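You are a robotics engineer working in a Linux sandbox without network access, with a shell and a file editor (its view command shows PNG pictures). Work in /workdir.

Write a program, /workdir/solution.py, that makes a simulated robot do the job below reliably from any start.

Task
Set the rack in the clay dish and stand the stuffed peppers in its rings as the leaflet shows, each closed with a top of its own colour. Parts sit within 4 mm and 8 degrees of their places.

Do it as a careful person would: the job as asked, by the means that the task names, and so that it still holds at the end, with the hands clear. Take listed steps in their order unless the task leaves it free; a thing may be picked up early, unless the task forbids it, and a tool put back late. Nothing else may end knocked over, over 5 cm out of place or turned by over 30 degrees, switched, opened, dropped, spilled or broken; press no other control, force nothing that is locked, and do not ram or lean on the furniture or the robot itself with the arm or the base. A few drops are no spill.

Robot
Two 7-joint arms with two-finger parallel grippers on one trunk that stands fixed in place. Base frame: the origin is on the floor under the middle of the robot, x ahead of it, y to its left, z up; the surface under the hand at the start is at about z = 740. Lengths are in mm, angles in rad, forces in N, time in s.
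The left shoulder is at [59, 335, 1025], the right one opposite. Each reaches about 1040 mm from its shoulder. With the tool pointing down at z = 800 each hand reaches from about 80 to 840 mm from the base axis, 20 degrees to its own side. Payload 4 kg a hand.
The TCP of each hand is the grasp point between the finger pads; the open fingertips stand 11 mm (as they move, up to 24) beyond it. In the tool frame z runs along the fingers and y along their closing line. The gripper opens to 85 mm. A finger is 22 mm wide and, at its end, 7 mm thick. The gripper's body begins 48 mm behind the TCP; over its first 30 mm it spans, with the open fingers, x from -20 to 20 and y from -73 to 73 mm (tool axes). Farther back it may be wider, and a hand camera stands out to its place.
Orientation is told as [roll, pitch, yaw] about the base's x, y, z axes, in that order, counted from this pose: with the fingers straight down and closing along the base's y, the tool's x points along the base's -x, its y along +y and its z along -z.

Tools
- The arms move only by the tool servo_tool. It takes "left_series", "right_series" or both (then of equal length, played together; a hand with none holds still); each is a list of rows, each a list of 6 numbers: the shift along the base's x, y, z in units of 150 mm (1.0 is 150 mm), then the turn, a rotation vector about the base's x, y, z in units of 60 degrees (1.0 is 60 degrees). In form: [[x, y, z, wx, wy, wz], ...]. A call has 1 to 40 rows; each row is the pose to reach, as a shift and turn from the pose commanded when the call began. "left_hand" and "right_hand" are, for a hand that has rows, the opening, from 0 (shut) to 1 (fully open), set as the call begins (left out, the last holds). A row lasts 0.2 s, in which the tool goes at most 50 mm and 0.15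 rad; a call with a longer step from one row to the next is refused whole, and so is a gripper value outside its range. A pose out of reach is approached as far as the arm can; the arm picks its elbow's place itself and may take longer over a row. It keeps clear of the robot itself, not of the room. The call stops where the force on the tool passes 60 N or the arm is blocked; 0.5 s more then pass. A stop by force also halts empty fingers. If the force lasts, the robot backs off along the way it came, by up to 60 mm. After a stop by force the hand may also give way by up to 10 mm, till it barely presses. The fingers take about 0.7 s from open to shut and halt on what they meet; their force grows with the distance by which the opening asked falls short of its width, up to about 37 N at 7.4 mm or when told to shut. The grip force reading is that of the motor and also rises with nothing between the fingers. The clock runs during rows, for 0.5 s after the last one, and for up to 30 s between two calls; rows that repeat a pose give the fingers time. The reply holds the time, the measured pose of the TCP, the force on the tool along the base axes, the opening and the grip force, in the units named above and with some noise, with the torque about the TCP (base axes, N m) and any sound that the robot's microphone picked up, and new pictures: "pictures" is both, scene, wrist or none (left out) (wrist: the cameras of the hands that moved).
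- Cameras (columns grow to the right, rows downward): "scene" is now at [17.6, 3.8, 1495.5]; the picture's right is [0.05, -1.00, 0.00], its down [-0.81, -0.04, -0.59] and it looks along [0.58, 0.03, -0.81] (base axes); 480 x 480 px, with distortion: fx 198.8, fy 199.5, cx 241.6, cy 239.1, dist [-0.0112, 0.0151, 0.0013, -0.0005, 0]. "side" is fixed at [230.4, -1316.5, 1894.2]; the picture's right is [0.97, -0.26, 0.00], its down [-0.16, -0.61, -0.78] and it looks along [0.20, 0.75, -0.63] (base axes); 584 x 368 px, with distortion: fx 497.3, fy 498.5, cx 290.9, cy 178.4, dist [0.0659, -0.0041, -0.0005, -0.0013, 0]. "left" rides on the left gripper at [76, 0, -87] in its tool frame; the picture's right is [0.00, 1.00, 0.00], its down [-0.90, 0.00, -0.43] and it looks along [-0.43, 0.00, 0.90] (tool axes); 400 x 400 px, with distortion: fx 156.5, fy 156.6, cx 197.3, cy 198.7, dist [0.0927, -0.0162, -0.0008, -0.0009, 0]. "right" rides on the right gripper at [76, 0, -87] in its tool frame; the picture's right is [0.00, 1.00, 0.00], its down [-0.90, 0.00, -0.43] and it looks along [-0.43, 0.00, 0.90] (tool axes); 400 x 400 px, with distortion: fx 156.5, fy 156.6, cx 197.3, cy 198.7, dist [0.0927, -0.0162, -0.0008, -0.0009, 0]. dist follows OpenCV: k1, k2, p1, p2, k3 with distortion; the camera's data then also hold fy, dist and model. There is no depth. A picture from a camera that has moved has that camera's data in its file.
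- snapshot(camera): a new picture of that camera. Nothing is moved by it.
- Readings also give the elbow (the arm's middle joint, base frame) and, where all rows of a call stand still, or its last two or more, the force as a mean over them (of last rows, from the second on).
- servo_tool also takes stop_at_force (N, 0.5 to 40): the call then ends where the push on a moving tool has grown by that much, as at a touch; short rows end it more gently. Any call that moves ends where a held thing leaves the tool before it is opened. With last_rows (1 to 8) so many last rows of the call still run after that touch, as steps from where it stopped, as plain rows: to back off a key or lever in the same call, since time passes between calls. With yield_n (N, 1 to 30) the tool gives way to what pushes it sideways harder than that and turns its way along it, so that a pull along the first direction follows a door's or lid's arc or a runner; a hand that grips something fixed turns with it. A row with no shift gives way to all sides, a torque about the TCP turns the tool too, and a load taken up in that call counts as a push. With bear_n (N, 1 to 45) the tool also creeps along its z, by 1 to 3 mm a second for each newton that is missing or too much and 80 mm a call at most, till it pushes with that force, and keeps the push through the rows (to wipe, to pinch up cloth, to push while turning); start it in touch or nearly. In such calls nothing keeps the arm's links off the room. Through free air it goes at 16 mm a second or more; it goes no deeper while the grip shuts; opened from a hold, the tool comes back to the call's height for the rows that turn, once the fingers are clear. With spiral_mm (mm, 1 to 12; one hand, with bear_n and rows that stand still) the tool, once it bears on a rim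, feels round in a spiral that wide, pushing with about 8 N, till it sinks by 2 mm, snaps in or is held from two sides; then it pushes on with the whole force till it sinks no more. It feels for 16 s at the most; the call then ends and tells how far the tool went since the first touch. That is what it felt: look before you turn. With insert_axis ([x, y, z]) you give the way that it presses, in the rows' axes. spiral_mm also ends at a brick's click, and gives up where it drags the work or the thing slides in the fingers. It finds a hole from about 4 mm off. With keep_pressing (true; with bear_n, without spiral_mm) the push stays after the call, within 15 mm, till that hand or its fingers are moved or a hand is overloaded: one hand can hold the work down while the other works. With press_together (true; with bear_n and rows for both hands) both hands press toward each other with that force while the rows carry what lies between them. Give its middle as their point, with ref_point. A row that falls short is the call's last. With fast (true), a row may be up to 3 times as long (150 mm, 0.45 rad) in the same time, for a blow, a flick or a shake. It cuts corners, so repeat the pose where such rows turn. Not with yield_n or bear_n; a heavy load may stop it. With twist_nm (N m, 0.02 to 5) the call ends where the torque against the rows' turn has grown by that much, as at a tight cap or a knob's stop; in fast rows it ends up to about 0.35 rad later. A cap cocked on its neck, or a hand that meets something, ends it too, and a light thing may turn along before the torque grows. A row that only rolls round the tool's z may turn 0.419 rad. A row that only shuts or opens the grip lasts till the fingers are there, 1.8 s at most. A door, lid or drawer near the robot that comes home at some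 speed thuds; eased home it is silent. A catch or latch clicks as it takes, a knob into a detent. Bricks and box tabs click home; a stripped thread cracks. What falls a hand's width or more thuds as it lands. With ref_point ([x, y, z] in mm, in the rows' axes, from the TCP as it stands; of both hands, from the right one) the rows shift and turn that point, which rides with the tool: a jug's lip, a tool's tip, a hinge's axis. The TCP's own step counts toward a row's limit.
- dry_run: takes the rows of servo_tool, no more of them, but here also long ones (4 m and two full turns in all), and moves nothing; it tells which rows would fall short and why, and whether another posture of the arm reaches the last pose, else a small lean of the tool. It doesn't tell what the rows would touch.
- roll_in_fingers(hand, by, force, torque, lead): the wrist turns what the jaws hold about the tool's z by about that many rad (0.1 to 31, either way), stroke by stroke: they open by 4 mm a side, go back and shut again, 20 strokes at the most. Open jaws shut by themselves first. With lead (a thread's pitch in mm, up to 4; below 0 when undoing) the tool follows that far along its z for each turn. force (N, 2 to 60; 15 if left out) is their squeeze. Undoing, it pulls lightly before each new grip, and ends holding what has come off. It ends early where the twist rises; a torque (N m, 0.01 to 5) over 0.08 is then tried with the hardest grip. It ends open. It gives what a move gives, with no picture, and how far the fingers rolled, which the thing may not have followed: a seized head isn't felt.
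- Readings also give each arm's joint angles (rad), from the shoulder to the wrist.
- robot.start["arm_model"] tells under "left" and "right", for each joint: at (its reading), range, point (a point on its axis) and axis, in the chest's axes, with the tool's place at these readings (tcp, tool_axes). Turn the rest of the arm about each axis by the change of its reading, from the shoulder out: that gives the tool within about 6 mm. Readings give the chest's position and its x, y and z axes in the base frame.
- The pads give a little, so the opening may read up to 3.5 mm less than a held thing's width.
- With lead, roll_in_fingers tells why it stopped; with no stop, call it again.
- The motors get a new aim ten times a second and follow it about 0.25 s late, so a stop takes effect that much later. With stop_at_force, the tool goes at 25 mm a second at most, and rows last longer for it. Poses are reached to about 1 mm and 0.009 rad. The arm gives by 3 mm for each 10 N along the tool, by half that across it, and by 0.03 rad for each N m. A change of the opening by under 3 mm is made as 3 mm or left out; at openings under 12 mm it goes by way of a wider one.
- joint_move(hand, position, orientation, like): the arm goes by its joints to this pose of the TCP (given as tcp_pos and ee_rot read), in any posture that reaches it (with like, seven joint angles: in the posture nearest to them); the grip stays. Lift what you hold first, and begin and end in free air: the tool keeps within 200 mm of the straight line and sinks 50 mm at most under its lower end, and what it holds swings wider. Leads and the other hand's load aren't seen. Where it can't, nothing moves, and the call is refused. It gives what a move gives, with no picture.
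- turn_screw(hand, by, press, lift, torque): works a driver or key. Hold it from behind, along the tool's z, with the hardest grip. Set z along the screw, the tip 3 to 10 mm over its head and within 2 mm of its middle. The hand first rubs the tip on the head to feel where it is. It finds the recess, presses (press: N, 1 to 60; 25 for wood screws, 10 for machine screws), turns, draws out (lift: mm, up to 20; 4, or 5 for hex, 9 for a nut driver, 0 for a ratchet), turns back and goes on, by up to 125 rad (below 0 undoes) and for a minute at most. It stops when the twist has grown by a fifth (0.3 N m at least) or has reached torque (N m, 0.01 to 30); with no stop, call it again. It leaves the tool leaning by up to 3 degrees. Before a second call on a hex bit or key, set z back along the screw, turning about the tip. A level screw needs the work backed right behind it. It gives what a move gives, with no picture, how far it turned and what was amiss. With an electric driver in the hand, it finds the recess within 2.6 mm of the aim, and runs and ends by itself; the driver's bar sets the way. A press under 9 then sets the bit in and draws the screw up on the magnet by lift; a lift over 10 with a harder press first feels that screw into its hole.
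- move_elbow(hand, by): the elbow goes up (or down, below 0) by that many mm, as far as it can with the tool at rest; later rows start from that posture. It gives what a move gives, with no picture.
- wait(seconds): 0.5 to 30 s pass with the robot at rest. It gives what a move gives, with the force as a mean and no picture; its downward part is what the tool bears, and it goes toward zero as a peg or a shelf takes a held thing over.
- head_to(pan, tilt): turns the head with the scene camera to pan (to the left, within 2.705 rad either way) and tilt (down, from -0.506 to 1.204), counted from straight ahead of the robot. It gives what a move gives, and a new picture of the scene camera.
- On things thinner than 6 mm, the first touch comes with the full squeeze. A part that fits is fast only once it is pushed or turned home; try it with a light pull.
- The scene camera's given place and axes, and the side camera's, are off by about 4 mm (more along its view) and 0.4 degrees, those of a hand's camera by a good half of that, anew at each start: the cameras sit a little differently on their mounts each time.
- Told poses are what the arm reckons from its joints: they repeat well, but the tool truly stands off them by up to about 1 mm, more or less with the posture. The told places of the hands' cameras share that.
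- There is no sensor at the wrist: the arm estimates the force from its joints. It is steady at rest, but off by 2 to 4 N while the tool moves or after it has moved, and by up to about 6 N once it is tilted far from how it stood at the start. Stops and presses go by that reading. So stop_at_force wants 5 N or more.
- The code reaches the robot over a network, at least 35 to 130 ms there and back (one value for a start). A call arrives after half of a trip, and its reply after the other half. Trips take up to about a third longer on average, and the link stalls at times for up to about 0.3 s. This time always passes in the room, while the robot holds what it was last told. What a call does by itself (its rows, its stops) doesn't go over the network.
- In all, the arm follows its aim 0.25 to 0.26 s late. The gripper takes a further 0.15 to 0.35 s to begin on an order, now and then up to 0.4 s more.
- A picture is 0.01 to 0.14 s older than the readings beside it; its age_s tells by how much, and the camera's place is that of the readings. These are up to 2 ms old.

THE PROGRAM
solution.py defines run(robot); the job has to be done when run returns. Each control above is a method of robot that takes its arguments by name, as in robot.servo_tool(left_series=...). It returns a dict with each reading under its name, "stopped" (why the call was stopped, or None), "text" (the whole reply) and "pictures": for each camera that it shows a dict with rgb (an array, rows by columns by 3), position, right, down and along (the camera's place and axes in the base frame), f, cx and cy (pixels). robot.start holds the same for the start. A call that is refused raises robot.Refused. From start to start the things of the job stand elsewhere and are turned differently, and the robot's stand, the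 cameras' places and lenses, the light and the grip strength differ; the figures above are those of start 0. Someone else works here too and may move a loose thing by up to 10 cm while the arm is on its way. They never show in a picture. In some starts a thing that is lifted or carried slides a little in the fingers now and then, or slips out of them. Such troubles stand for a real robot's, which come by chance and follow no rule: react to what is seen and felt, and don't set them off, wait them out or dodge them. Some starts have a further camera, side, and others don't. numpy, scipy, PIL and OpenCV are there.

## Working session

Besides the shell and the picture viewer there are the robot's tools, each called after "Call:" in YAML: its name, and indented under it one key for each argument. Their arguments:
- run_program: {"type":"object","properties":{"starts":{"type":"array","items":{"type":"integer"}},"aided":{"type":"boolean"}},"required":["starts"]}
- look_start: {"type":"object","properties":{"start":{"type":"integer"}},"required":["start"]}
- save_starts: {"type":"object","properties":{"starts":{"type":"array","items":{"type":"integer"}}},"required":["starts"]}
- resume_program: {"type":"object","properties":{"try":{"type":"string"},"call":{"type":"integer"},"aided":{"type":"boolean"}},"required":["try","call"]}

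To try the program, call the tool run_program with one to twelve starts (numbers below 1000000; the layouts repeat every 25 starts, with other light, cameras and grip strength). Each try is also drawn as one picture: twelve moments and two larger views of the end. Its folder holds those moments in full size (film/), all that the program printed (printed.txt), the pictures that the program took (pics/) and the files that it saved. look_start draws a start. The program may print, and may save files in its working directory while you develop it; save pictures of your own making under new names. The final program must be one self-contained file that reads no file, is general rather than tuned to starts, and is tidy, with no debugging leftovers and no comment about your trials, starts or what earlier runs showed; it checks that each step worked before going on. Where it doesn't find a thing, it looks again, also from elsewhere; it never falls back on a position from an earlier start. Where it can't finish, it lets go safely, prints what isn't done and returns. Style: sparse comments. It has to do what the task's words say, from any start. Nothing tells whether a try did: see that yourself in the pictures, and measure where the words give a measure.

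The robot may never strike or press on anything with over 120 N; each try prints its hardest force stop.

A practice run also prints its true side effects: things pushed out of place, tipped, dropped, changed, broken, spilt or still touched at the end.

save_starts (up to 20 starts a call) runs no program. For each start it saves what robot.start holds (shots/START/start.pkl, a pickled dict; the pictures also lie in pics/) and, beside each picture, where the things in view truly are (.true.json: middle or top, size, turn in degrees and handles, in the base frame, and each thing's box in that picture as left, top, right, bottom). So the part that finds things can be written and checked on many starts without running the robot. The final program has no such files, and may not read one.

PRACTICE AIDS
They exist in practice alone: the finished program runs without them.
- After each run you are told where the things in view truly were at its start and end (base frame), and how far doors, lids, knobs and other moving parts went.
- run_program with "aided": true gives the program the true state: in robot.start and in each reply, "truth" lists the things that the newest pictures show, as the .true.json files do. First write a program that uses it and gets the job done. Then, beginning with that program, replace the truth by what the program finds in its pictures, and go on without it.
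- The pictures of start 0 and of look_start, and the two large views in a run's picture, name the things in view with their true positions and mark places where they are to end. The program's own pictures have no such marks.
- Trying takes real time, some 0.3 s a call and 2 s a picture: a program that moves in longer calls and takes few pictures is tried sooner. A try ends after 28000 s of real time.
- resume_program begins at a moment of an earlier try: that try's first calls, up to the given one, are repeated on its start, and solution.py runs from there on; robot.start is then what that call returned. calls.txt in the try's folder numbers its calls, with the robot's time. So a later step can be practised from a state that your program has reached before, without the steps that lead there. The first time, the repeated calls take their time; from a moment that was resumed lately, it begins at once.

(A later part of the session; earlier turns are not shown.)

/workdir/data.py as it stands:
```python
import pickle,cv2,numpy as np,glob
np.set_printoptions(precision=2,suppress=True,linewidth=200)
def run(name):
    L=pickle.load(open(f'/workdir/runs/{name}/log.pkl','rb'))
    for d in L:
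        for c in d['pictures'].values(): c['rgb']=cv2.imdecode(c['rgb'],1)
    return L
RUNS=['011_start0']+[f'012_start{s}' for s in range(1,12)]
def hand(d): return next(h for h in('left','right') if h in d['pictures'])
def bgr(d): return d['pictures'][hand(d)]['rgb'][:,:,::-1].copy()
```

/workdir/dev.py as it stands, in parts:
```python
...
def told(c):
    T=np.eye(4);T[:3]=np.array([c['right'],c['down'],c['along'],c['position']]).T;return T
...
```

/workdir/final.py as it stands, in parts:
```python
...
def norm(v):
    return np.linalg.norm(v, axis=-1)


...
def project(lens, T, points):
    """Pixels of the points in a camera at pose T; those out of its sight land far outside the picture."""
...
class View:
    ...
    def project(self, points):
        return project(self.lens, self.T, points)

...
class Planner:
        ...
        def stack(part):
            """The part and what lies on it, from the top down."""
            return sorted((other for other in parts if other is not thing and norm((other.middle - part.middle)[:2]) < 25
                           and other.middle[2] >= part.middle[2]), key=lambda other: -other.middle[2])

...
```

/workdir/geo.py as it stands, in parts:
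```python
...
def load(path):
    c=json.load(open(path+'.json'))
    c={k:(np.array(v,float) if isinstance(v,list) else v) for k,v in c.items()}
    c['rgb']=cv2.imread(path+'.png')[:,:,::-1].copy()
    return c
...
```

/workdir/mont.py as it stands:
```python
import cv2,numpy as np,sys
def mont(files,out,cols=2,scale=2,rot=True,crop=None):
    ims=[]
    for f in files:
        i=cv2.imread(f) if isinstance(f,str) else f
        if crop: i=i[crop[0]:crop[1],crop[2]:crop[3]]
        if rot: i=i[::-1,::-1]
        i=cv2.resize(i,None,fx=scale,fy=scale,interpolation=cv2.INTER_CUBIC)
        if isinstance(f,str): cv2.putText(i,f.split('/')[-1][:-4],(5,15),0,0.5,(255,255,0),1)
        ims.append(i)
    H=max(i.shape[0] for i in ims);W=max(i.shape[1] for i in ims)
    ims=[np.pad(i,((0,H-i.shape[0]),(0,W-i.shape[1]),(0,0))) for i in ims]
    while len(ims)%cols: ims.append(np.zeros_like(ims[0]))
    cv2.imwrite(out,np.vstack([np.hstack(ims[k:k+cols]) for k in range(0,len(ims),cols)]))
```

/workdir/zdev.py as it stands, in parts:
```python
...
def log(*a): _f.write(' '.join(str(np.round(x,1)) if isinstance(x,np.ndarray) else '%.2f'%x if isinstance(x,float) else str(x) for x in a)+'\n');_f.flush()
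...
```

Call:
run_program:
  starts: [200,201,202,203,204,205,206,207,208,209,210,211]
  aided: true

```text
start 200: the program ran to its end; ended at 782 s after 484 calls; force stops 0; side effects: none; picture: runs/031_start200/film.png
truly, at the start (base frame, mm): clay dish middle [650.0, 75.0, 772.0], turned -90.0 degrees; pepper rack middle [733.0, 363.0, 790.0], turned -90.0 degrees; stuffed yellow pepper middle [643.0, -210.0, 782.0], turned -90.0 degrees; yellow pepper top middle [487.0, 380.0, 757.0], turned 39.0 degrees; stuffed red pepper middle [643.0, -125.0, 782.0], turned -53.0 degrees; red pepper top middle [556.0, -391.0, 757.0], turned -173.0 degrees; stuffed red pepper middle [809.0, -326.0, 782.0], turned -112.0 degrees; red pepper top middle [475.0, 190.0, 757.0], turned 27.0 degrees; stuffed green pepper middle [725.0, -125.0, 782.0], turned 21.0 degrees; green pepper top middle [486.0, 106.0, 757.0], turned 126.0 degrees; stuffed green pepper middle [643.0, -295.0, 782.0], turned 58.0 degrees; green pepper top middle [521.0, -223.0, 769.0], turned -163.0 degrees; stuffed green pepper middle [725.0, -210.0, 782.0], turned 95.0 degrees; green pepper top middle [571.0, 284.0, 769.0], turned -55.0 degrees; stuffed green pepper middle [727.0, -315.0, 782.0], turned -114.0 degrees; green pepper top middle [805.0, -101.0, 769.0], turned 118.0 degrees
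truly, at the end (base frame, mm): clay dish middle [650.0, 75.0, 772.0], turned -90.0 degrees; pepper rack middle [650.0, 74.0, 797.0], turned -90.0 degrees; stuffed yellow pepper middle [649.0, 75.0, 789.0], turned -108.0 degrees; yellow pepper top middle [649.0, 76.0, 830.0], turned -79.0 degrees; stuffed red pepper middle [650.0, 142.0, 789.0], turned 78.0 degrees; red pepper top middle [648.0, 6.0, 830.0], turned -64.0 degrees; stuffed red pepper middle [648.0, 6.0, 789.0], turned -28.0 degrees; red pepper top middle [649.0, 143.0, 830.0], turned 29.0 degrees; stuffed green pepper middle [590.0, 108.0, 789.0], turned 13.0 degrees; green pepper top middle [589.0, 111.0, 830.0], turned 123.0 degrees; stuffed green pepper middle [707.0, 39.0, 789.0], turned 22.0 degrees; green pepper top middle [708.0, 109.0, 830.0], turned -119.0 degrees; stuffed green pepper middle [591.0, 41.0, 789.0], turned 117.0 degrees; green pepper top middle [592.0, 42.0, 830.0], turned -31.0 degrees; stuffed green pepper middle [709.0, 109.0, 789.0], turned -107.0 degrees; green pepper top middle [708.0, 41.0, 830.0], turned 94.0 degrees

start 201: the program ran to its end; ended at 809 s after 533 calls; force stops 0; side effects: none; picture: runs/031_start201/film.png
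truly, at the start (base frame, mm): clay dish middle [650.0, 125.0, 772.0], turned -90.0 degrees; pepper rack middle [733.0, 413.0, 790.0], turned -90.0 degrees; stuffed yellow pepper middle [643.0, -160.0, 782.0], turned -90.0 degrees; yellow pepper top middle [497.0, 425.0, 757.0], turned -2.0 degrees; stuffed red pepper middle [643.0, -75.0, 782.0], turned -53.0 degrees; red pepper top middle [479.0, -216.0, 757.0], turned 120.0 degrees; stuffed red pepper middle [743.0, -242.0, 782.0], turned -117.0 degrees; red pepper top middle [577.0, 371.0, 769.0], turned 153.0 degrees; stuffed green pepper middle [725.0, -75.0, 782.0], turned 21.0 degrees; green pepper top middle [468.0, -132.0, 757.0], turned 59.0 degrees; stuffed green pepper middle [643.0, -245.0, 782.0], turned 58.0 degrees; green pepper top middle [537.0, -141.0, 769.0], turned -105.0 degrees; stuffed green pepper middle [746.0, -155.0, 782.0], turned -122.0 degrees; green pepper top middle [506.0, 513.0, 763.0], turned -26.0 degrees; stuffed green pepper middle [835.0, -191.0, 782.0], turned 124.0 degrees; green pepper top middle [807.0, -75.0, 769.0], turned -132.0 degrees
truly, at the end (base frame, mm): clay dish middle [650.0, 125.0, 772.0], turned -90.0 degrees; pepper rack middle [650.0, 127.0, 797.0], turned -89.0 degrees; stuffed yellow pepper middle [650.0, 125.0, 789.0], turned -113.0 degrees; yellow pepper top middle [649.0, 124.0, 830.0], turned -34.0 degrees; stuffed red pepper middle [649.0, 193.0, 789.0], turned -82.0 degrees; red pepper top middle [651.0, 57.0, 830.0], turned 45.0 degrees; stuffed red pepper middle [650.0, 57.0, 789.0], turned -33.0 degrees; red pepper top middle [650.0, 192.0, 830.0], turned -175.0 degrees; stuffed green pepper middle [590.0, 160.0, 789.0], turned 26.0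 degrees; green pepper top middle [591.0, 91.0, 830.0], turned 73.0 degrees; stuffed green pepper middle [709.0, 162.0, 789.0], turned 15.0 degrees; green pepper top middle [590.0, 160.0, 830.0], turned -102.0 degrees; stuffed green pepper middle [590.0, 92.0, 789.0], turned -75.0 degrees; green pepper top middle [709.0, 160.0, 830.0], turned -145.0 degrees; stuffed green pepper middle [711.0, 93.0, 789.0], turned 133.0 degrees; green pepper top middle [710.0, 92.0, 830.0], turned -49.0 degrees
Looking again: the green top is not in the fingers.

start 202: the program ran to its end; ended at 910 s after 586 calls; force stops 0; side effects: none; picture: runs/031_start202/film.png
truly, at the start (base frame, mm): clay dish middle [650.0, 75.0, 772.0], turned -90.0 degrees; pepper rack middle [733.0, 363.0, 790.0], turned -90.0 degrees; stuffed yellow pepper middle [643.0, -210.0, 782.0], turned -90.0 degrees; yellow pepper top middle [557.0, 266.0, 769.0], turned 81.0 degrees; stuffed red pepper middle [654.0, -96.0, 782.0], turned -94.0 degrees; red pepper top middle [597.0, -380.0, 757.0], turned 96.0 degrees; stuffed red pepper middle [769.0, -332.0, 782.0], turned -1.0 degrees; red pepper top middle [502.0, 348.0, 762.0], turned 68.0 degrees; stuffed green pepper middle [725.0, -125.0, 782.0], turned 21.0 degrees; green pepper top middle [502.0, -278.0, 760.0], turned -46.0 degrees; stuffed green pepper middle [685.0, -329.0, 782.0], turned -170.0 degrees; green pepper top middle [475.0, -188.0, 757.0], turned -21.0 degrees; stuffed green pepper middle [705.0, -239.0, 782.0], turned 1.0 degrees; green pepper top middle [505.0, 471.0, 763.0], turned 87.0 degrees; stuffed green pepper middle [831.0, -217.0, 782.0], turned -16.0 degrees; green pepper top middle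 [792.0, -80.0, 769.0], turned -7.0 degrees
truly, at the end (base frame, mm): clay dish middle [650.0, 75.0, 772.0], turned -90.0 degrees; pepper rack middle [650.0, 75.0, 797.0], turned -90.0 degrees; stuffed yellow pepper middle [649.0, 74.0, 789.0], turned -118.0 degrees; yellow pepper top middle [648.0, 76.0, 830.0], turned -15.0 degrees; stuffed red pepper middle [650.0, 143.0, 789.0], turned -120.0 degrees; red pepper top middle [650.0, 8.0, 830.0], turned -164.0 degrees; stuffed red pepper middle [650.0, 7.0, 789.0], turned 80.0 degrees; red pepper top middle [650.0, 142.0, 830.0], turned -44.0 degrees; stuffed green pepper middle [590.0, 109.0, 789.0], turned 17.0 degrees; green pepper top middle [708.0, 42.0, 830.0], turned -150.0 degrees; stuffed green pepper middle [709.0, 109.0, 789.0], turned -103.0 degrees; green pepper top middle [590.0, 40.0, 830.0], turned 22.0 degrees; stuffed green pepper middle [590.0, 41.0, 789.0], turned 17.0 degrees; green pepper top middle [708.0, 110.0, 830.0], turned 169.0 degrees; stuffed green pepper middle [709.0, 41.0, 789.0], turned -18.0 degrees; green pepper top middle [591.0, 110.0, 830.0], turned 22.0 degrees
Looking again: the wire rack is not in the fingers.
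Looking again: the green top is not in the fingers.

start 203: the program ran to its end; ended at 849 s after 549 calls; force stops 0; side effects: none; picture: runs/031_start203/film.png
truly, at the start (base frame, mm): clay dish middle [650.0, 75.0, 772.0], turned -90.0 degrees; pepper rack middle [733.0, 363.0, 790.0], turned -90.0 degrees; stuffed yellow pepper middle [645.0, -109.0, 782.0], turned 75.0 degrees; yellow pepper top middle [506.0, 452.0, 763.0], turned -26.0 degrees; stuffed red pepper middle [838.0, -305.0, 782.0], turned -97.0 degrees; red pepper top middle [539.0, -311.0, 769.0], turned 169.0 degrees; stuffed red pepper middle [725.0, -295.0, 782.0], turned -16.0 degrees; red pepper top middle [487.0, 257.0, 757.0], turned -33.0 degrees; stuffed green pepper middle [725.0, -125.0, 782.0], turned 21.0 degrees; green pepper top middle [630.0, -390.0, 757.0], turned 12.0 degrees; stuffed green pepper middle [643.0, -295.0, 782.0], turned 58.0 degrees; green pepper top middle [475.0, 56.0, 757.0], turned 90.0 degrees; stuffed green pepper middle [725.0, -210.0, 782.0], turned 95.0 degrees; green pepper top middle [535.0, 356.0, 769.0], turned 142.0 degrees; stuffed green pepper middle [809.0, -168.0, 782.0], turned -144.0 degrees; green pepper top middle [816.0, -93.0, 769.0], turned 107.0 degrees
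truly, at the end (base frame, mm): clay dish middle [650.0, 75.0, 772.0], turned -90.0 degrees; pepper rack middle [651.0, 75.0, 797.0], turned -90.0 degrees; stuffed yellow pepper middle [651.0, 76.0, 789.0], turned 135.0 degrees; yellow pepper top middle [651.0, 76.0, 830.0], turned -162.0 degrees; stuffed red pepper middle [651.0, 8.0, 789.0], turned -8.0 degrees; red pepper top middle [651.0, 7.0, 830.0], turned 116.0 degrees; stuffed red pepper middle [651.0, 144.0, 789.0], turned 110.0 degrees; red pepper top middle [651.0, 144.0, 830.0], turned -32.0 degrees; stuffed green pepper middle [591.0, 110.0, 789.0], turned 21.0 degrees; green pepper top middle [711.0, 110.0, 830.0], turned 113.0 degrees; stuffed green pepper middle [710.0, 109.0, 789.0], turned 134.0 degrees; green pepper top middle [592.0, 110.0, 830.0], turned 71.0 degrees; stuffed green pepper middle [592.0, 40.0, 789.0], turned 50.0 degrees; green pepper top middle [709.0, 43.0, 830.0], turned -166.0 degrees; stuffed green pepper middle [710.0, 42.0, 789.0], turned -135.0 degrees; green pepper top middle [592.0, 40.0, 830.0], turned 143.0 degrees
Looking again: the green pepper is not in the fingers.

start 204: the program ran to its end; ended at 947 s after 575 calls; force stops 0; side effects: none; picture: runs/031_start204/film.png
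truly, at the start (base frame, mm): clay dish middle [651.0, 60.0, 772.0], turned -174.0 degrees; pepper rack middle [733.0, 313.0, 790.0], turned -90.0 degrees; stuffed yellow pepper middle [643.0, -260.0, 782.0], turned -90.0 degrees; yellow pepper top middle [471.0, 164.0, 757.0], turned 2.0 degrees; stuffed red pepper middle [643.0, -175.0, 782.0], turned -53.0 degrees; red pepper top middle [498.0, -392.0, 760.0], turned 69.0 degrees; stuffed red pepper middle [685.0, -358.0, 782.0], turned -143.0 degrees; red pepper top middle [553.0, 366.0, 769.0], turned -27.0 degrees; stuffed green pepper middle [725.0, -175.0, 782.0], turned 21.0 degrees; green pepper top middle [531.0, -182.0, 769.0], turned 96.0 degrees; stuffed green pepper middle [807.0, -381.0, 782.0], turned -126.0 degrees; green pepper top middle [468.0, -311.0, 757.0], turned -147.0 degrees; stuffed green pepper middle [725.0, -260.0, 782.0], turned 95.0 degrees; green pepper top middle [475.0, 261.0, 757.0], turned -51.0 degrees; stuffed green pepper middle [827.0, -291.0, 782.0], turned 168.0 degrees; green pepper top middle [807.0, -175.0, 769.0], turned -132.0 degrees
truly, at the end (base frame, mm): clay dish middle [651.0, 60.0, 772.0], turned -174.0 degrees; pepper rack middle [652.0, 61.0, 797.0], turned -174.0 degrees; stuffed yellow pepper middle [653.0, 60.0, 789.0], turned -110.0 degrees; yellow pepper top middle [651.0, 60.0, 830.0], turned -89.0 degrees; stuffed red pepper middle [720.0, 68.0, 789.0], turned -2.0 degrees; red pepper top middle [584.0, 53.0, 830.0], turned -122.0 degrees; stuffed red pepper middle [585.0, 53.0, 789.0], turned -131.0 degrees; red pepper top middle [720.0, 68.0, 830.0], turned 14.0 degrees; stuffed green pepper middle [678.0, 123.0, 789.0], turned 88.0 degrees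; green pepper top middle [610.0, 116.0, 830.0], turned 92.0 degrees; stuffed green pepper middle [693.0, 5.0, 789.0], turned -54.0 degrees; green pepper top middle [692.0, 5.0, 830.0], turned 138.0 degrees; stuffed green pepper middle [611.0, 116.0, 789.0], turned 175.0 degrees; green pepper top middle [678.0, 124.0, 830.0], turned -68.0 degrees; stuffed green pepper middle [624.0, -2.0, 789.0], turned -92.0 degrees; green pepper top middle [625.0, -2.0, 830.0], turned -110.0 degrees
Looking again: the wire rack has moved.
Looking again: the green top is not in the fingers.

start 205: the program ran to its end; ended at 882 s after 557 calls; force stops 0; side effects: none; picture: runs/031_start205/film.png
truly, at the start (base frame, mm): clay dish middle [705.0, 60.0, 772.0], turned -177.0 degrees; pepper rack middle [783.0, 313.0, 790.0], turned -90.0 degrees; stuffed yellow pepper middle [693.0, -260.0, 782.0], turned -90.0 degrees; yellow pepper top middle [611.0, 401.0, 769.0], turned 111.0 degrees; stuffed red pepper middle [691.0, -157.0, 782.0], turned 36.0 degrees; red pepper top middle [537.0, -195.0, 757.0], turned -135.0 degrees; stuffed red pepper middle [775.0, -345.0, 782.0], turned -16.0 degrees; red pepper top middle [539.0, 408.0, 757.0], turned -23.0 degrees; stuffed green pepper middle [775.0, -259.0, 782.0], turned 125.0 degrees; green pepper top middle [573.0, -299.0, 769.0], turned -80.0 degrees; stuffed green pepper middle [855.0, -373.0, 782.0], turned -12.0 degrees; green pepper top middle [552.0, -401.0, 757.0], turned 8.0 degrees; stuffed green pepper middle [699.0, -431.0, 762.0], turned -166.0 degrees; green pepper top middle [551.0, 268.0, 762.0], turned 7.0 degrees; stuffed green pepper middle [857.0, -260.0, 782.0], turned 132.0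 degrees; green pepper top middle [849.0, -189.0, 769.0], turned -3.0 degrees
truly, at the end (base frame, mm): clay dish middle [705.0, 60.0, 772.0], turned -177.0 degrees; pepper rack middle [705.0, 61.0, 797.0], turned -177.0 degrees; stuffed yellow pepper middle [706.0, 60.0, 789.0], turned -30.0 degrees; yellow pepper top middle [704.0, 61.0, 830.0], turned 101.0 degrees; stuffed red pepper middle [774.0, 65.0, 789.0], turned 88.0 degrees; red pepper top middle [773.0, 63.0, 830.0], turned -103.0 degrees; stuffed red pepper middle [638.0, 56.0, 789.0], turned -6.0 degrees; red pepper top middle [638.0, 57.0, 830.0], turned 34.0 degrees; stuffed green pepper middle [736.0, 123.0, 789.0], turned -135.0 degrees; green pepper top middle [675.0, -2.0, 830.0], turned -120.0 degrees; stuffed green pepper middle [676.0, 0.0, 789.0], turned 60.0 degrees; green pepper top middle [742.0, 2.0, 830.0], turned 130.0 degrees; stuffed green pepper middle [744.0, 3.0, 789.0], turned -131.0 degrees; green pepper top middle [734.0, 121.0, 830.0], turned -115.0 degrees; stuffed green pepper middle [667.0, 117.0, 789.0], turned -174.0 degrees; green pepper top middle [667.0, 118.0, 830.0], turned 44.0 degrees
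Looking again: the green pepper has moved.

start 206: the program ran to its end; ended at 940 s after 608 calls; force stops 0; side effects: none; picture: runs/031_start206/film.png
truly, at the start (base frame, mm): clay dish middle [650.0, 175.0, 772.0], turned -90.0 degrees; pepper rack middle [733.0, 463.0, 790.0], turned -90.0 degrees; stuffed yellow pepper middle [643.0, -110.0, 782.0], turned -90.0 degrees; yellow pepper top middle [489.0, 259.0, 757.0], turned 78.0 degrees; stuffed red pepper middle [643.0, -25.0, 782.0], turned -53.0 degrees; red pepper top middle [611.0, -269.0, 757.0], turned 166.0 degrees; stuffed red pepper middle [767.0, -219.0, 782.0], turned -98.0 degrees; red pepper top middle [526.0, 545.0, 769.0], turned 80.0 degrees; stuffed green pepper middle [725.0, -25.0, 782.0], turned 21.0 degrees; green pepper top middle [502.0, -144.0, 760.0], turned -55.0 degrees; stuffed green pepper middle [685.0, -202.0, 782.0], turned 100.0 degrees; green pepper top middle [525.0, -230.0, 769.0], turned 93.0 degrees; stuffed green pepper middle [725.0, -110.0, 782.0], turned 95.0 degrees; green pepper top middle [483.0, 397.0, 757.0], turned 169.0 degrees; stuffed green pepper middle [832.0, -129.0, 782.0], turned 142.0 degrees; green pepper top middle [807.0, -25.0, 769.0], turned -132.0 degrees
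truly, at the end (base frame, mm): clay dish middle [650.0, 175.0, 772.0], turned -90.0 degrees; pepper rack middle [651.0, 176.0, 797.0], turned -90.0 degrees; stuffed yellow pepper middle [650.0, 176.0, 789.0], turned 132.0 degrees; yellow pepper top middle [649.0, 176.0, 830.0], turned 80.0 degrees; stuffed red pepper middle [650.0, 245.0, 789.0], turned 79.0 degrees; red pepper top middle [652.0, 107.0, 830.0], turned 141.0 degrees; stuffed red pepper middle [650.0, 108.0, 789.0], turned -134.0 degrees; red pepper top middle [650.0, 244.0, 830.0], turned -10.0 degrees; stuffed green pepper middle [591.0, 210.0, 789.0], turned 80.0 degrees; green pepper top middle [709.0, 142.0, 830.0], turned -84.0 degrees; stuffed green pepper middle [708.0, 210.0, 789.0], turned 44.0 degrees; green pepper top middle [708.0, 210.0, 830.0], turned 137.0 degrees; stuffed green pepper middle [592.0, 142.0, 789.0], turned 106.0 degrees; green pepper top middle [591.0, 210.0, 830.0], turned 145.0 degrees; stuffed green pepper middle [710.0, 142.0, 789.0], turned 143.0 degrees; green pepper top middle [592.0, 142.0, 830.0], turned -174.0 degrees
Looking again: the yellow pepper is not in the fingers.
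Looking again: the red pepper is not in the fingers.

start 207: the program ran to its end; ended at 723 s after 483 calls; force stops 0; side effects: none; picture: runs/031_start207/film.png
truly, at the start (base frame, mm): clay dish middle [650.0, 75.0, 772.0], turned -90.0 degrees; pepper rack middle [782.0, 409.0, 784.0], turned -179.0 degrees; stuffed yellow pepper middle [643.0, -210.0, 782.0], turned -90.0 degrees; yellow pepper top middle [535.0, 333.0, 769.0], turned -54.0 degrees; stuffed red pepper middle [643.0, -125.0, 782.0], turned -53.0 degrees; red pepper top middle [532.0, -354.0, 763.0], turned 168.0 degrees; stuffed red pepper middle [719.0, -326.0, 782.0], turned -89.0 degrees; red pepper top middle [469.0, 245.0, 757.0], turned 15.0 degrees; stuffed green pepper middle [821.0, -326.0, 782.0], turned 5.0 degrees; green pepper top middle [481.0, -60.0, 757.0], turned -63.0 degrees; stuffed green pepper middle [643.0, -295.0, 782.0], turned 58.0 degrees; green pepper top middle [488.0, -249.0, 757.0], turned 37.0 degrees; stuffed green pepper middle [725.0, -210.0, 782.0], turned 95.0 degrees; green pepper top middle [491.0, 447.0, 757.0], turned -161.0 degrees; stuffed green pepper middle [839.0, -253.0, 782.0], turned -123.0 degrees; green pepper top middle [813.0, -153.0, 769.0], turned -31.0 degrees
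truly, at the end (base frame, mm): clay dish middle [650.0, 75.0, 772.0], turned -90.0 degrees; pepper rack middle [650.0, 75.0, 797.0], turned 90.0 degrees; stuffed yellow pepper middle [651.0, 74.0, 789.0], turned -114.0 degrees; yellow pepper top middle [650.0, 75.0, 830.0], turned -149.0 degrees; stuffed red pepper middle [651.0, 5.0, 789.0], turned -72.0 degrees; red pepper top middle [650.0, 143.0, 830.0], turned -57.0 degrees; stuffed red pepper middle [650.0, 143.0, 789.0], turned 42.0 degrees; red pepper top middle [651.0, 6.0, 830.0], turned 94.0 degrees; stuffed green pepper middle [591.0, 41.0, 789.0], turned 29.0 degrees; green pepper top middle [709.0, 110.0, 830.0], turned -146.0 degrees; stuffed green pepper middle [592.0, 108.0, 789.0], turned 69.0 degrees; green pepper top middle [592.0, 41.0, 830.0], turned -31.0 degrees; stuffed green pepper middle [709.0, 41.0, 789.0], turned 81.0 degrees; green pepper top middle [592.0, 109.0, 830.0], turned 160.0 degrees; stuffed green pepper middle [709.0, 110.0, 789.0], turned -109.0 degrees; green pepper top middle [708.0, 41.0, 830.0], turned 0.0 degrees

start 208: the program ran to its end; ended at 737 s after 485 calls; force stops 0; side effects: none; picture: runs/031_start208/film.png
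truly, at the start (base frame, mm): clay dish middle [653.0, 139.0, 772.0], turned 1.0 degrees; pepper rack middle [733.0, 463.0, 790.0], turned -90.0 degrees; stuffed yellow pepper middle [643.0, -110.0, 782.0], turned -90.0 degrees; yellow pepper top middle [577.0, 337.0, 769.0], turned 69.0 degrees; stuffed red pepper middle [643.0, -25.0, 782.0], turned -53.0 degrees; red pepper top middle [501.0, -198.0, 760.0], turned 148.0 degrees; stuffed red pepper middle [715.0, -237.0, 782.0], turned 89.0 degrees; red pepper top middle [498.0, 382.0, 757.0], turned -97.0 degrees; stuffed green pepper middle [832.0, -129.0, 782.0], turned 162.0 degrees; green pepper top middle [465.0, 110.0, 757.0], turned 78.0 degrees; stuffed green pepper middle [643.0, -195.0, 782.0], turned 58.0 degrees; green pepper top middle [501.0, -76.0, 762.0], turned 118.0 degrees; stuffed green pepper middle [731.0, -146.0, 782.0], turned -80.0 degrees; green pepper top middle [507.0, 520.0, 763.0], turned 5.0 degrees; stuffed green pepper middle [809.0, -19.0, 782.0], turned -3.0 degrees; green pepper top middle [816.0, -238.0, 769.0], turned 67.0 degrees
truly, at the end (base frame, mm): clay dish middle [653.0, 139.0, 772.0], turned 1.0 degrees; pepper rack middle [653.0, 138.0, 797.0], turned -178.0 degrees; stuffed yellow pepper middle [652.0, 138.0, 789.0], turned -103.0 degrees; yellow pepper top middle [652.0, 139.0, 830.0], turned 7.0 degrees; stuffed red pepper middle [721.0, 141.0, 789.0], turned -36.0 degrees; red pepper top middle [585.0, 138.0, 830.0], turned 167.0 degrees; stuffed red pepper middle [586.0, 138.0, 789.0], turned 104.0 degrees; red pepper top middle [720.0, 142.0, 830.0], turned -31.0 degrees; stuffed green pepper middle [689.0, 81.0, 789.0], turned -144.0 degrees;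 green pepper top middle [684.0, 198.0, 830.0], turned 15.0 degrees; stuffed green pepper middle [621.0, 78.0, 789.0], turned 171.0 degrees; green pepper top middle [616.0, 198.0, 830.0], turned -125.0 degrees; stuffed green pepper middle [617.0, 197.0, 789.0], turned -29.0 degrees; green pepper top middle [689.0, 81.0, 830.0], turned -145.0 degrees; stuffed green pepper middle [684.0, 198.0, 789.0], turned -53.0 degrees; green pepper top middle [621.0, 79.0, 830.0], turned 92.0 degrees

start 209: the program ran to its end; ended at 806 s after 510 calls; force stops 0; side effects: none; picture: runs/031_start209/film.png
truly, at the start (base frame, mm): clay dish middle [650.0, 175.0, 772.0], turned -90.0 degrees; pepper rack middle [733.0, 463.0, 790.0], turned -90.0 degrees; stuffed yellow pepper middle [817.0, -208.0, 782.0], turned -69.0 degrees; yellow pepper top middle [491.0, 327.0, 757.0], turned 71.0 degrees; stuffed red pepper middle [648.0, -98.0, 782.0], turned 174.0 degrees; red pepper top middle [499.0, -194.0, 760.0], turned -152.0 degrees; stuffed red pepper middle [734.0, -211.0, 782.0], turned -147.0 degrees; red pepper top middle [598.0, 448.0, 769.0], turned -14.0 degrees; stuffed green pepper middle [716.0, -42.0, 782.0], turned -94.0 degrees; green pepper top middle [477.0, 47.0, 757.0], turned 126.0 degrees; stuffed green pepper middle [643.0, -195.0, 782.0], turned 58.0 degrees; green pepper top middle [476.0, -83.0, 757.0], turned 121.0 degrees; stuffed green pepper middle [725.0, -110.0, 782.0], turned 95.0 degrees; green pepper top middle [525.0, 550.0, 769.0], turned 145.0 degrees; stuffed green pepper middle [807.0, -110.0, 782.0], turned 132.0 degrees; green pepper top middle [807.0, -25.0, 769.0], turned -132.0 degrees
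truly, at the end (base frame, mm): clay dish middle [650.0, 175.0, 772.0], turned -90.0 degrees; pepper rack middle [650.0, 175.0, 797.0], turned -90.0 degrees; stuffed yellow pepper middle [650.0, 177.0, 789.0], turned 9.0 degrees; yellow pepper top middle [649.0, 176.0, 830.0], turned 56.0 degrees; stuffed red pepper middle [651.0, 243.0, 789.0], turned -70.0 degrees; red pepper top middle [649.0, 105.0, 830.0], turned -134.0 degrees; stuffed red pepper middle [649.0, 107.0, 789.0], turned 169.0 degrees; red pepper top middle [650.0, 243.0, 830.0], turned -64.0 degrees; stuffed green pepper middle [591.0, 210.0, 789.0], turned -40.0 degrees; green pepper top middle [591.0, 209.0, 830.0], turned -150.0 degrees; stuffed green pepper middle [709.0, 210.0, 789.0], turned 76.0 degrees; green pepper top middle [591.0, 140.0, 830.0], turned 158.0 degrees; stuffed green pepper middle [591.0, 142.0, 789.0], turned -162.0 degrees; green pepper top middle [709.0, 210.0, 830.0], turned 175.0 degrees; stuffed green pepper middle [710.0, 141.0, 789.0], turned 151.0 degrees; green pepper top middle [710.0, 142.0, 830.0], turned -167.0 degrees
Looking again: the green pepper is not where it was.

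start 210: the program ran to its end; ended at 797 s after 522 calls; force stops 0; side effects: none; picture: runs/031_start210/film.png
truly, at the start (base frame, mm): clay dish middle [673.0, -32.0, 772.0], turned -8.0 degrees; pepper rack middle [747.0, 284.0, 790.0], turned 89.0 degrees; stuffed yellow pepper middle [643.0, -310.0, 782.0], turned -90.0 degrees; yellow pepper top middle [558.0, 266.0, 769.0], turned 37.0 degrees; stuffed red pepper middle [643.0, -225.0, 782.0], turned -53.0 degrees; red pepper top middle [500.0, -420.0, 760.0], turned 15.0 degrees; stuffed red pepper middle [771.0, -401.0, 782.0], turned 44.0 degrees; red pepper top middle [496.0, 189.0, 757.0], turned 63.0 degrees; stuffed green pepper middle [725.0, -225.0, 782.0], turned 21.0 degrees; green pepper top middle [483.0, -196.0, 757.0], turned -104.0 degrees; stuffed green pepper middle [643.0, -395.0, 782.0], turned 58.0 degrees; green pepper top middle [612.0, -478.0, 757.0], turned -152.0 degrees; stuffed green pepper middle [725.0, -310.0, 782.0], turned 95.0 degrees; green pepper top middle [503.0, 349.0, 762.0], turned -115.0 degrees; stuffed green pepper middle [807.0, -310.0, 782.0], turned 132.0 degrees; green pepper top middle [801.0, -195.0, 769.0], turned -180.0 degrees
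truly, at the end (base frame, mm): clay dish middle [673.0, -32.0, 772.0], turned -8.0 degrees; pepper rack middle [674.0, -30.0, 797.0], turned -8.0 degrees; stuffed yellow pepper middle [675.0, -30.0, 789.0], turned -64.0 degrees; yellow pepper top middle [673.0, -30.0, 830.0], turned 93.0 degrees; stuffed red pepper middle [607.0, -21.0, 789.0], turned -78.0 degrees; red pepper top middle [740.0, -40.0, 830.0], turned -179.0 degrees; stuffed red pepper middle [741.0, -40.0, 789.0], turned 58.0 degrees; red pepper top middle [606.0, -22.0, 830.0], turned -45.0 degrees; stuffed green pepper middle [632.0, -85.0, 789.0], turned 94.0 degrees; green pepper top middle [633.0, -86.0, 830.0], turned -102.0 degrees; stuffed green pepper middle [648.0, 32.0, 789.0], turned 113.0 degrees; green pepper top middle [648.0, 31.0, 830.0], turned -81.0 degrees; stuffed green pepper middle [701.0, -93.0, 789.0], turned 89.0 degrees; green pepper top middle [713.0, 23.0, 830.0], turned 102.0 degrees; stuffed green pepper middle [715.0, 24.0, 789.0], turned -178.0 degrees; green pepper top middle [699.0, -94.0, 830.0], turned -166.0 degrees
Looking again: the wire rack has moved.

start 211: the program ran to its end; ended at 748 s after 502 calls; force stops 0; side effects: none; picture: runs/031_start211/film.png
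truly, at the start (base frame, mm): clay dish middle [650.0, 175.0, 772.0], turned -90.0 degrees; pepper rack middle [733.0, 463.0, 790.0], turned -90.0 degrees; stuffed yellow pepper middle [643.0, -110.0, 782.0], turned -90.0 degrees; yellow pepper top middle [526.0, 351.0, 769.0], turned -96.0 degrees; stuffed red pepper middle [649.0, 1.0, 782.0], turned 172.0 degrees; red pepper top middle [502.0, -182.0, 760.0], turned -23.0 degrees; stuffed red pepper middle [725.0, -195.0, 782.0], turned -16.0 degrees; red pepper top middle [502.0, 505.0, 762.0], turned -114.0 degrees; stuffed green pepper middle [725.0, -25.0, 782.0], turned 21.0 degrees; green pepper top middle [475.0, 183.0, 757.0], turned 157.0 degrees; stuffed green pepper middle [638.0, -218.0, 782.0], turned -113.0 degrees; green pepper top middle [482.0, -6.0, 757.0], turned -168.0 degrees; stuffed green pepper middle [725.0, -110.0, 782.0], turned 95.0 degrees; green pepper top middle [585.0, 577.0, 769.0], turned 161.0 degrees; stuffed green pepper middle [844.0, -206.0, 782.0], turned -102.0 degrees; green pepper top middle [816.0, -44.0, 769.0], turned -54.0 degrees
truly, at the end (base frame, mm): clay dish middle [650.0, 175.0, 772.0], turned -90.0 degrees; pepper rack middle [650.0, 174.0, 797.0], turned -90.0 degrees; stuffed yellow pepper middle [650.0, 175.0, 789.0], turned -18.0 degrees; yellow pepper top middle [650.0, 174.0, 830.0], turned -111.0 degrees; stuffed red pepper middle [650.0, 243.0, 789.0], turned -46.0 degrees; red pepper top middle [650.0, 105.0, 830.0], turned -5.0 degrees; stuffed red pepper middle [650.0, 105.0, 789.0], turned 41.0 degrees; red pepper top middle [650.0, 244.0, 830.0], turned -56.0 degrees; stuffed green pepper middle [591.0, 208.0, 789.0], turned -34.0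 degrees; green pepper top middle [592.0, 208.0, 830.0], turned 159.0 degrees; stuffed green pepper middle [710.0, 139.0, 789.0], turned -174.0 degrees; green pepper top middle [592.0, 141.0, 830.0], turned -102.0 degrees; stuffed green pepper middle [592.0, 140.0, 789.0], turned 100.0 degrees; green pepper top middle [709.0, 208.0, 830.0], turned 129.0 degrees; stuffed green pepper middle [709.0, 208.0, 789.0], turned -96.0 degrees; green pepper top middle [709.0, 140.0, 830.0], turned -36.0 degrees
```

```bash
cd /workdir; python ev.py 031; df -h . | tail -1; du -sh runs
```

```text
031_start209 rack [0.  0.  6.5] max p-dish 2.0 p-rack 2.0 t-p 2.0 t-dish 1.9 tilt 0.0 z 830.0-830.0 end real 842.15 ['151']
031_start211 rack [ 0.  -1.   6.5] max p-dish 2.0 p-rack 1.3 t-p 1.4 t-dish 1.7 tilt 0.0 z 830.0-830.0 end real 855.25 []
031_start207 rack [0.  0.  6.5] max p-dish 1.9 p-rack 1.9 t-p 1.4 t-dish 1.3 tilt 0.0 z 830.0-830.0 end real 829.74 []
031_start208 rack [ 0.  -1.   6.5] max p-dish 2.3 p-rack 2.7 t-p 1.4 t-dish 2.3 tilt 0.0 z 830.0-830.0 end real 871.10 []
031_start210 rack [1.  2.  6.5] max p-dish 3.4 p-rack 1.5 t-p 2.2 t-dish 2.4 tilt 0.0 z 830.0-830.0 end real 893.34 ['28']
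031_start200 rack [ 0.  -1.   6.5] max p-dish 2.9 p-rack 2.4 t-p 3.2 t-dish 2.5 tilt 0.0 z 830.0-830.0 end real 886.28 []
031_start201 rack [0.  2.  6.5] max p-dish 2.8 p-rack 2.4 t-p 2.0 t-dish 1.4 tilt 0.0 z 830.0-830.0 end real 916.51 ['359']
031_start203 rack [1.  0.  6.5] max p-dish 1.7 p-rack 1.4 t-p 1.4 t-dish 2.2 tilt 0.0 z 830.0-830.0 end real 979.41 ['202']
031_start205 rack [0.  1.  6.5] max p-dish 2.3 p-rack 2.1 t-p 2.8 t-dish 2.1 tilt 0.0 z 830.0-830.0 end real 992.48 ['249']
031_start206 rack [1.  1.  6.5] max p-dish 1.7 p-rack 2.2 t-p 2.2 t-dish 2.0 tilt 0.0 z 830.0-830.0 end real 1033.85 ['64', '194']
031_start202 rack [0.  0.  6.5] max p-dish 1.4 p-rack 1.4 t-p 2.2 t-dish 2.2 tilt 0.0 z 830.0-830.0 end real 1000.61 ['56', '444']
031_start204 rack [1.  1.  6.5] max p-dish 2.0 p-rack 1.9 t-p 2.0 t-dish 1.9 tilt 0.0 z 830.0-830.0 end real 1026.28 ['28', '401']
mean [ 0.27  0.29 -0.06 -0.05 -0.31  0.01 -0.04  0.3 ] sd [0.97 1.03 0.87 0.86 0.86 0.99 1.05 0.87]
/dev/vda        252G  4.7G   77G   6% /
3.1G	runs
```

```bash
cd /workdir && ls runs/031_start200 runs/031_start200/pics | head -30; ls shots | head -30; cat dev.py | head -40
```

```text
runs/031_start200:
calls.txt
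film
film.png
lite.pkl
log.pkl
log.txt
pics
printed.txt
solution.py

runs/031_start200/pics:
000_left.json
000_left.png
000_right.json
000_right.png
000_scene.json
000_scene.png
000_side.json
000_side.png
006_right.json
006_right.png
008_right.json
008_right.png
010_right.json
010_right.png
014_left.json
014_left.png
016_left.json
016_left.png
0
1
10
100
101
102
103
11
2
25
26
27
28
29
3
30
31
32
33
34
35
36
4
5
50
51
52
53
54
55
import sys,os,pickle,time
sys.path.insert(0,'/workdir')
from data import *
from mont import mont
for _f in sorted(glob.glob('/workdir/src/[a-c]*.py')): exec(compile(open(_f).read(),_f,'exec'))
def told(c):
    T=np.eye(4);T[:3]=np.array([c['right'],c['down'],c['along'],c['position']]).T;return T
def fixes(L): return {h:calibrate([d['pictures'][h] for d in L[:7] if h in d['pictures']]) for h in('left','right')}
def tkind(t):
    w=t['name'].split()
    return ('pepper',w[1]) if w[0]=='stuffed' else ('top',w[0]) if w[-1]=='top' else ('rack','wire') if w[-1]=='rack' else ('dish','clay') if w[-1]=='dish' else None
def tpose(t): return pose(np.array(t['centre'])-UP*t['size'][2]/2,UP*np.radians(t['yaw']))
def mkview(d,F):
    h=hand(d);return View(d['pictures'][h],F[h],d[h+'_opening'])
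def survey_views(L,F):
    return [View(L[0]['pictures'][h],F[h],85) for h in F]+[mkview(d,F) for d in L if d['tag']=='survey']
def truths(ds):
    return list({(t['name'],tuple(t['centre'])):t for d in ds for t in d['truth'] if tkind(t)}.values())
def boxmid(th): return apply(th.T,(0,0,{'pepper':30,'top':17.5,'rack':38.5,'dish':20}[th.kind]))
def cmp(th,T):
    c=[t for t in T if tkind(t)==(th.kind,th.colour)]
    if not c: return np.full(3,999.),0,None
    t=min(c,key=lambda t:norm(boxmid(th)-t['centre']));return boxmid(th)-t['centre'],np.degrees(tilt(th.T))-t['tilt'],t
def overlay(view,things,scale=2,crop=None):
    im=cv2.resize(view.lens['rgb'][:,:,::-1],None,fx=scale,fy=scale,interpolation=cv2.INTER_CUBIC)
    im=(im*(.6+.4*cv2.resize(view.clear,None,fx=scale,fy=scale))[...,None]+(1-cv2.resize(view.clear,None,fx=scale,fy=scale))[...,None]*[60,0,0]).astype(np.uint8)
    for th in things:
        if th.colour in COLOURS:
            for n,l,p in parts(view,th):
                u=cv2.convexHull(np.float32((view.project(p)+.5)*scale-.5));cv2.polylines(im,[np.round(u*8).astype(np.int32)],True,(255,255,0),1,cv2.LINE_AA,3)
        else:
            for u in (view.project(th.hull)+.5)*scale-.5: cv2.circle(im,tuple(np.round(u*8).astype(int).tolist()),5,(255,0,255),-1,cv2.LINE_AA,3)
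    if crop is not None:
        u=(view.project(crop[0])*scale).astype(int);r=int(crop[1]*scale);im=np.pad(im,((r,r),(r,r),(0,0)));u=u.clip(0,400*scale);im=im[u[1]:u[1]+2*r,u[0]:u[0]+2*r]
    return im
```

View /workdir/runs/031_start208/film.png

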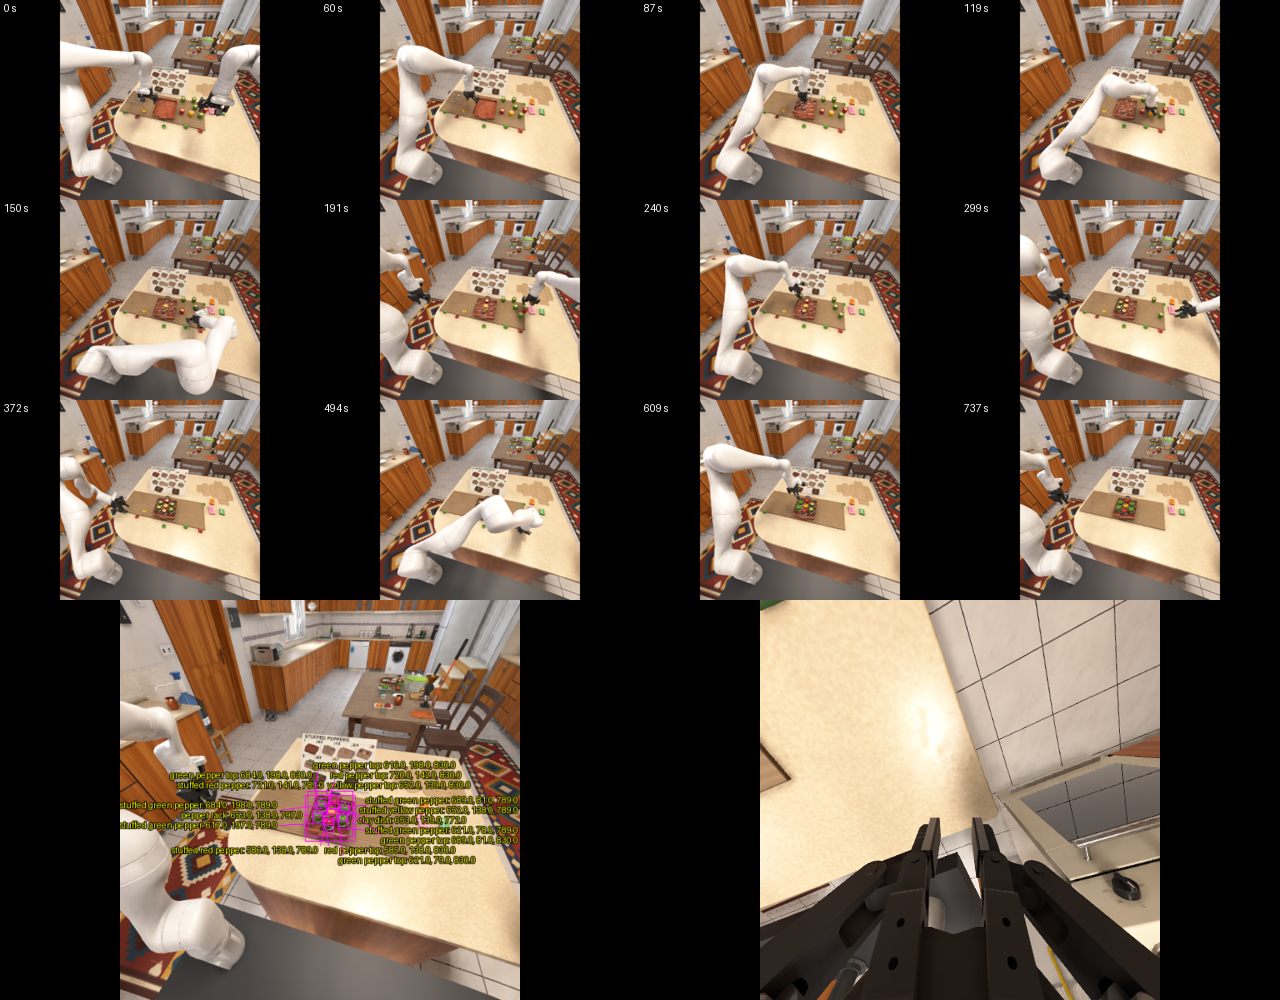

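```bash
cd /workdir && cat > leaf.py <<'E'
import sys;from dev import *
import json
ims=[]
for r in sorted(glob.glob('/workdir/runs/'+sys.argv[1]+'*')):
    L=pickle.load(open(r+'/log.pkl','rb'));S=[d for d in L if d['tag']=='snapshot']
    y0=S[-1]['belief'][0][2][1,3]
    u,v=np.meshgrid(np.linspace(260,-260,420),np.linspace(330,0,270))
    P=np.stack([875+v*.75,y0+u,745+v*.66],-1)
    best=None
    for d in S:
        h,p=next(iter(d['pictures'].items()));p={**p,'rgb':cv2.imdecode(p['rgb'],1)}
        T=told(p);px=project(p,T,P[::30,::30]);ins=((px>0)&(px<(400,300))).all(-1).mean()
        sc=ins**2/norm(T[:3,3]-P[135,210])
        if best is None or sc>best[0]: best=(sc,p,T)
    ims.append(cv2.remap(best[1]['rgb'],np.float32(project(best[1],best[2],P)),None,cv2.INTER_CUBIC)[:,:,::-1])
while len(ims)%3: ims.append(ims[0]*0)
cv2.imwrite('/workdir/pics/leaf.png',np.vstack([np.hstack(ims[k:k+3]) for k in range(0,len(ims),3)]))
E
python leaf.py 031
```

```text
(no output)
```

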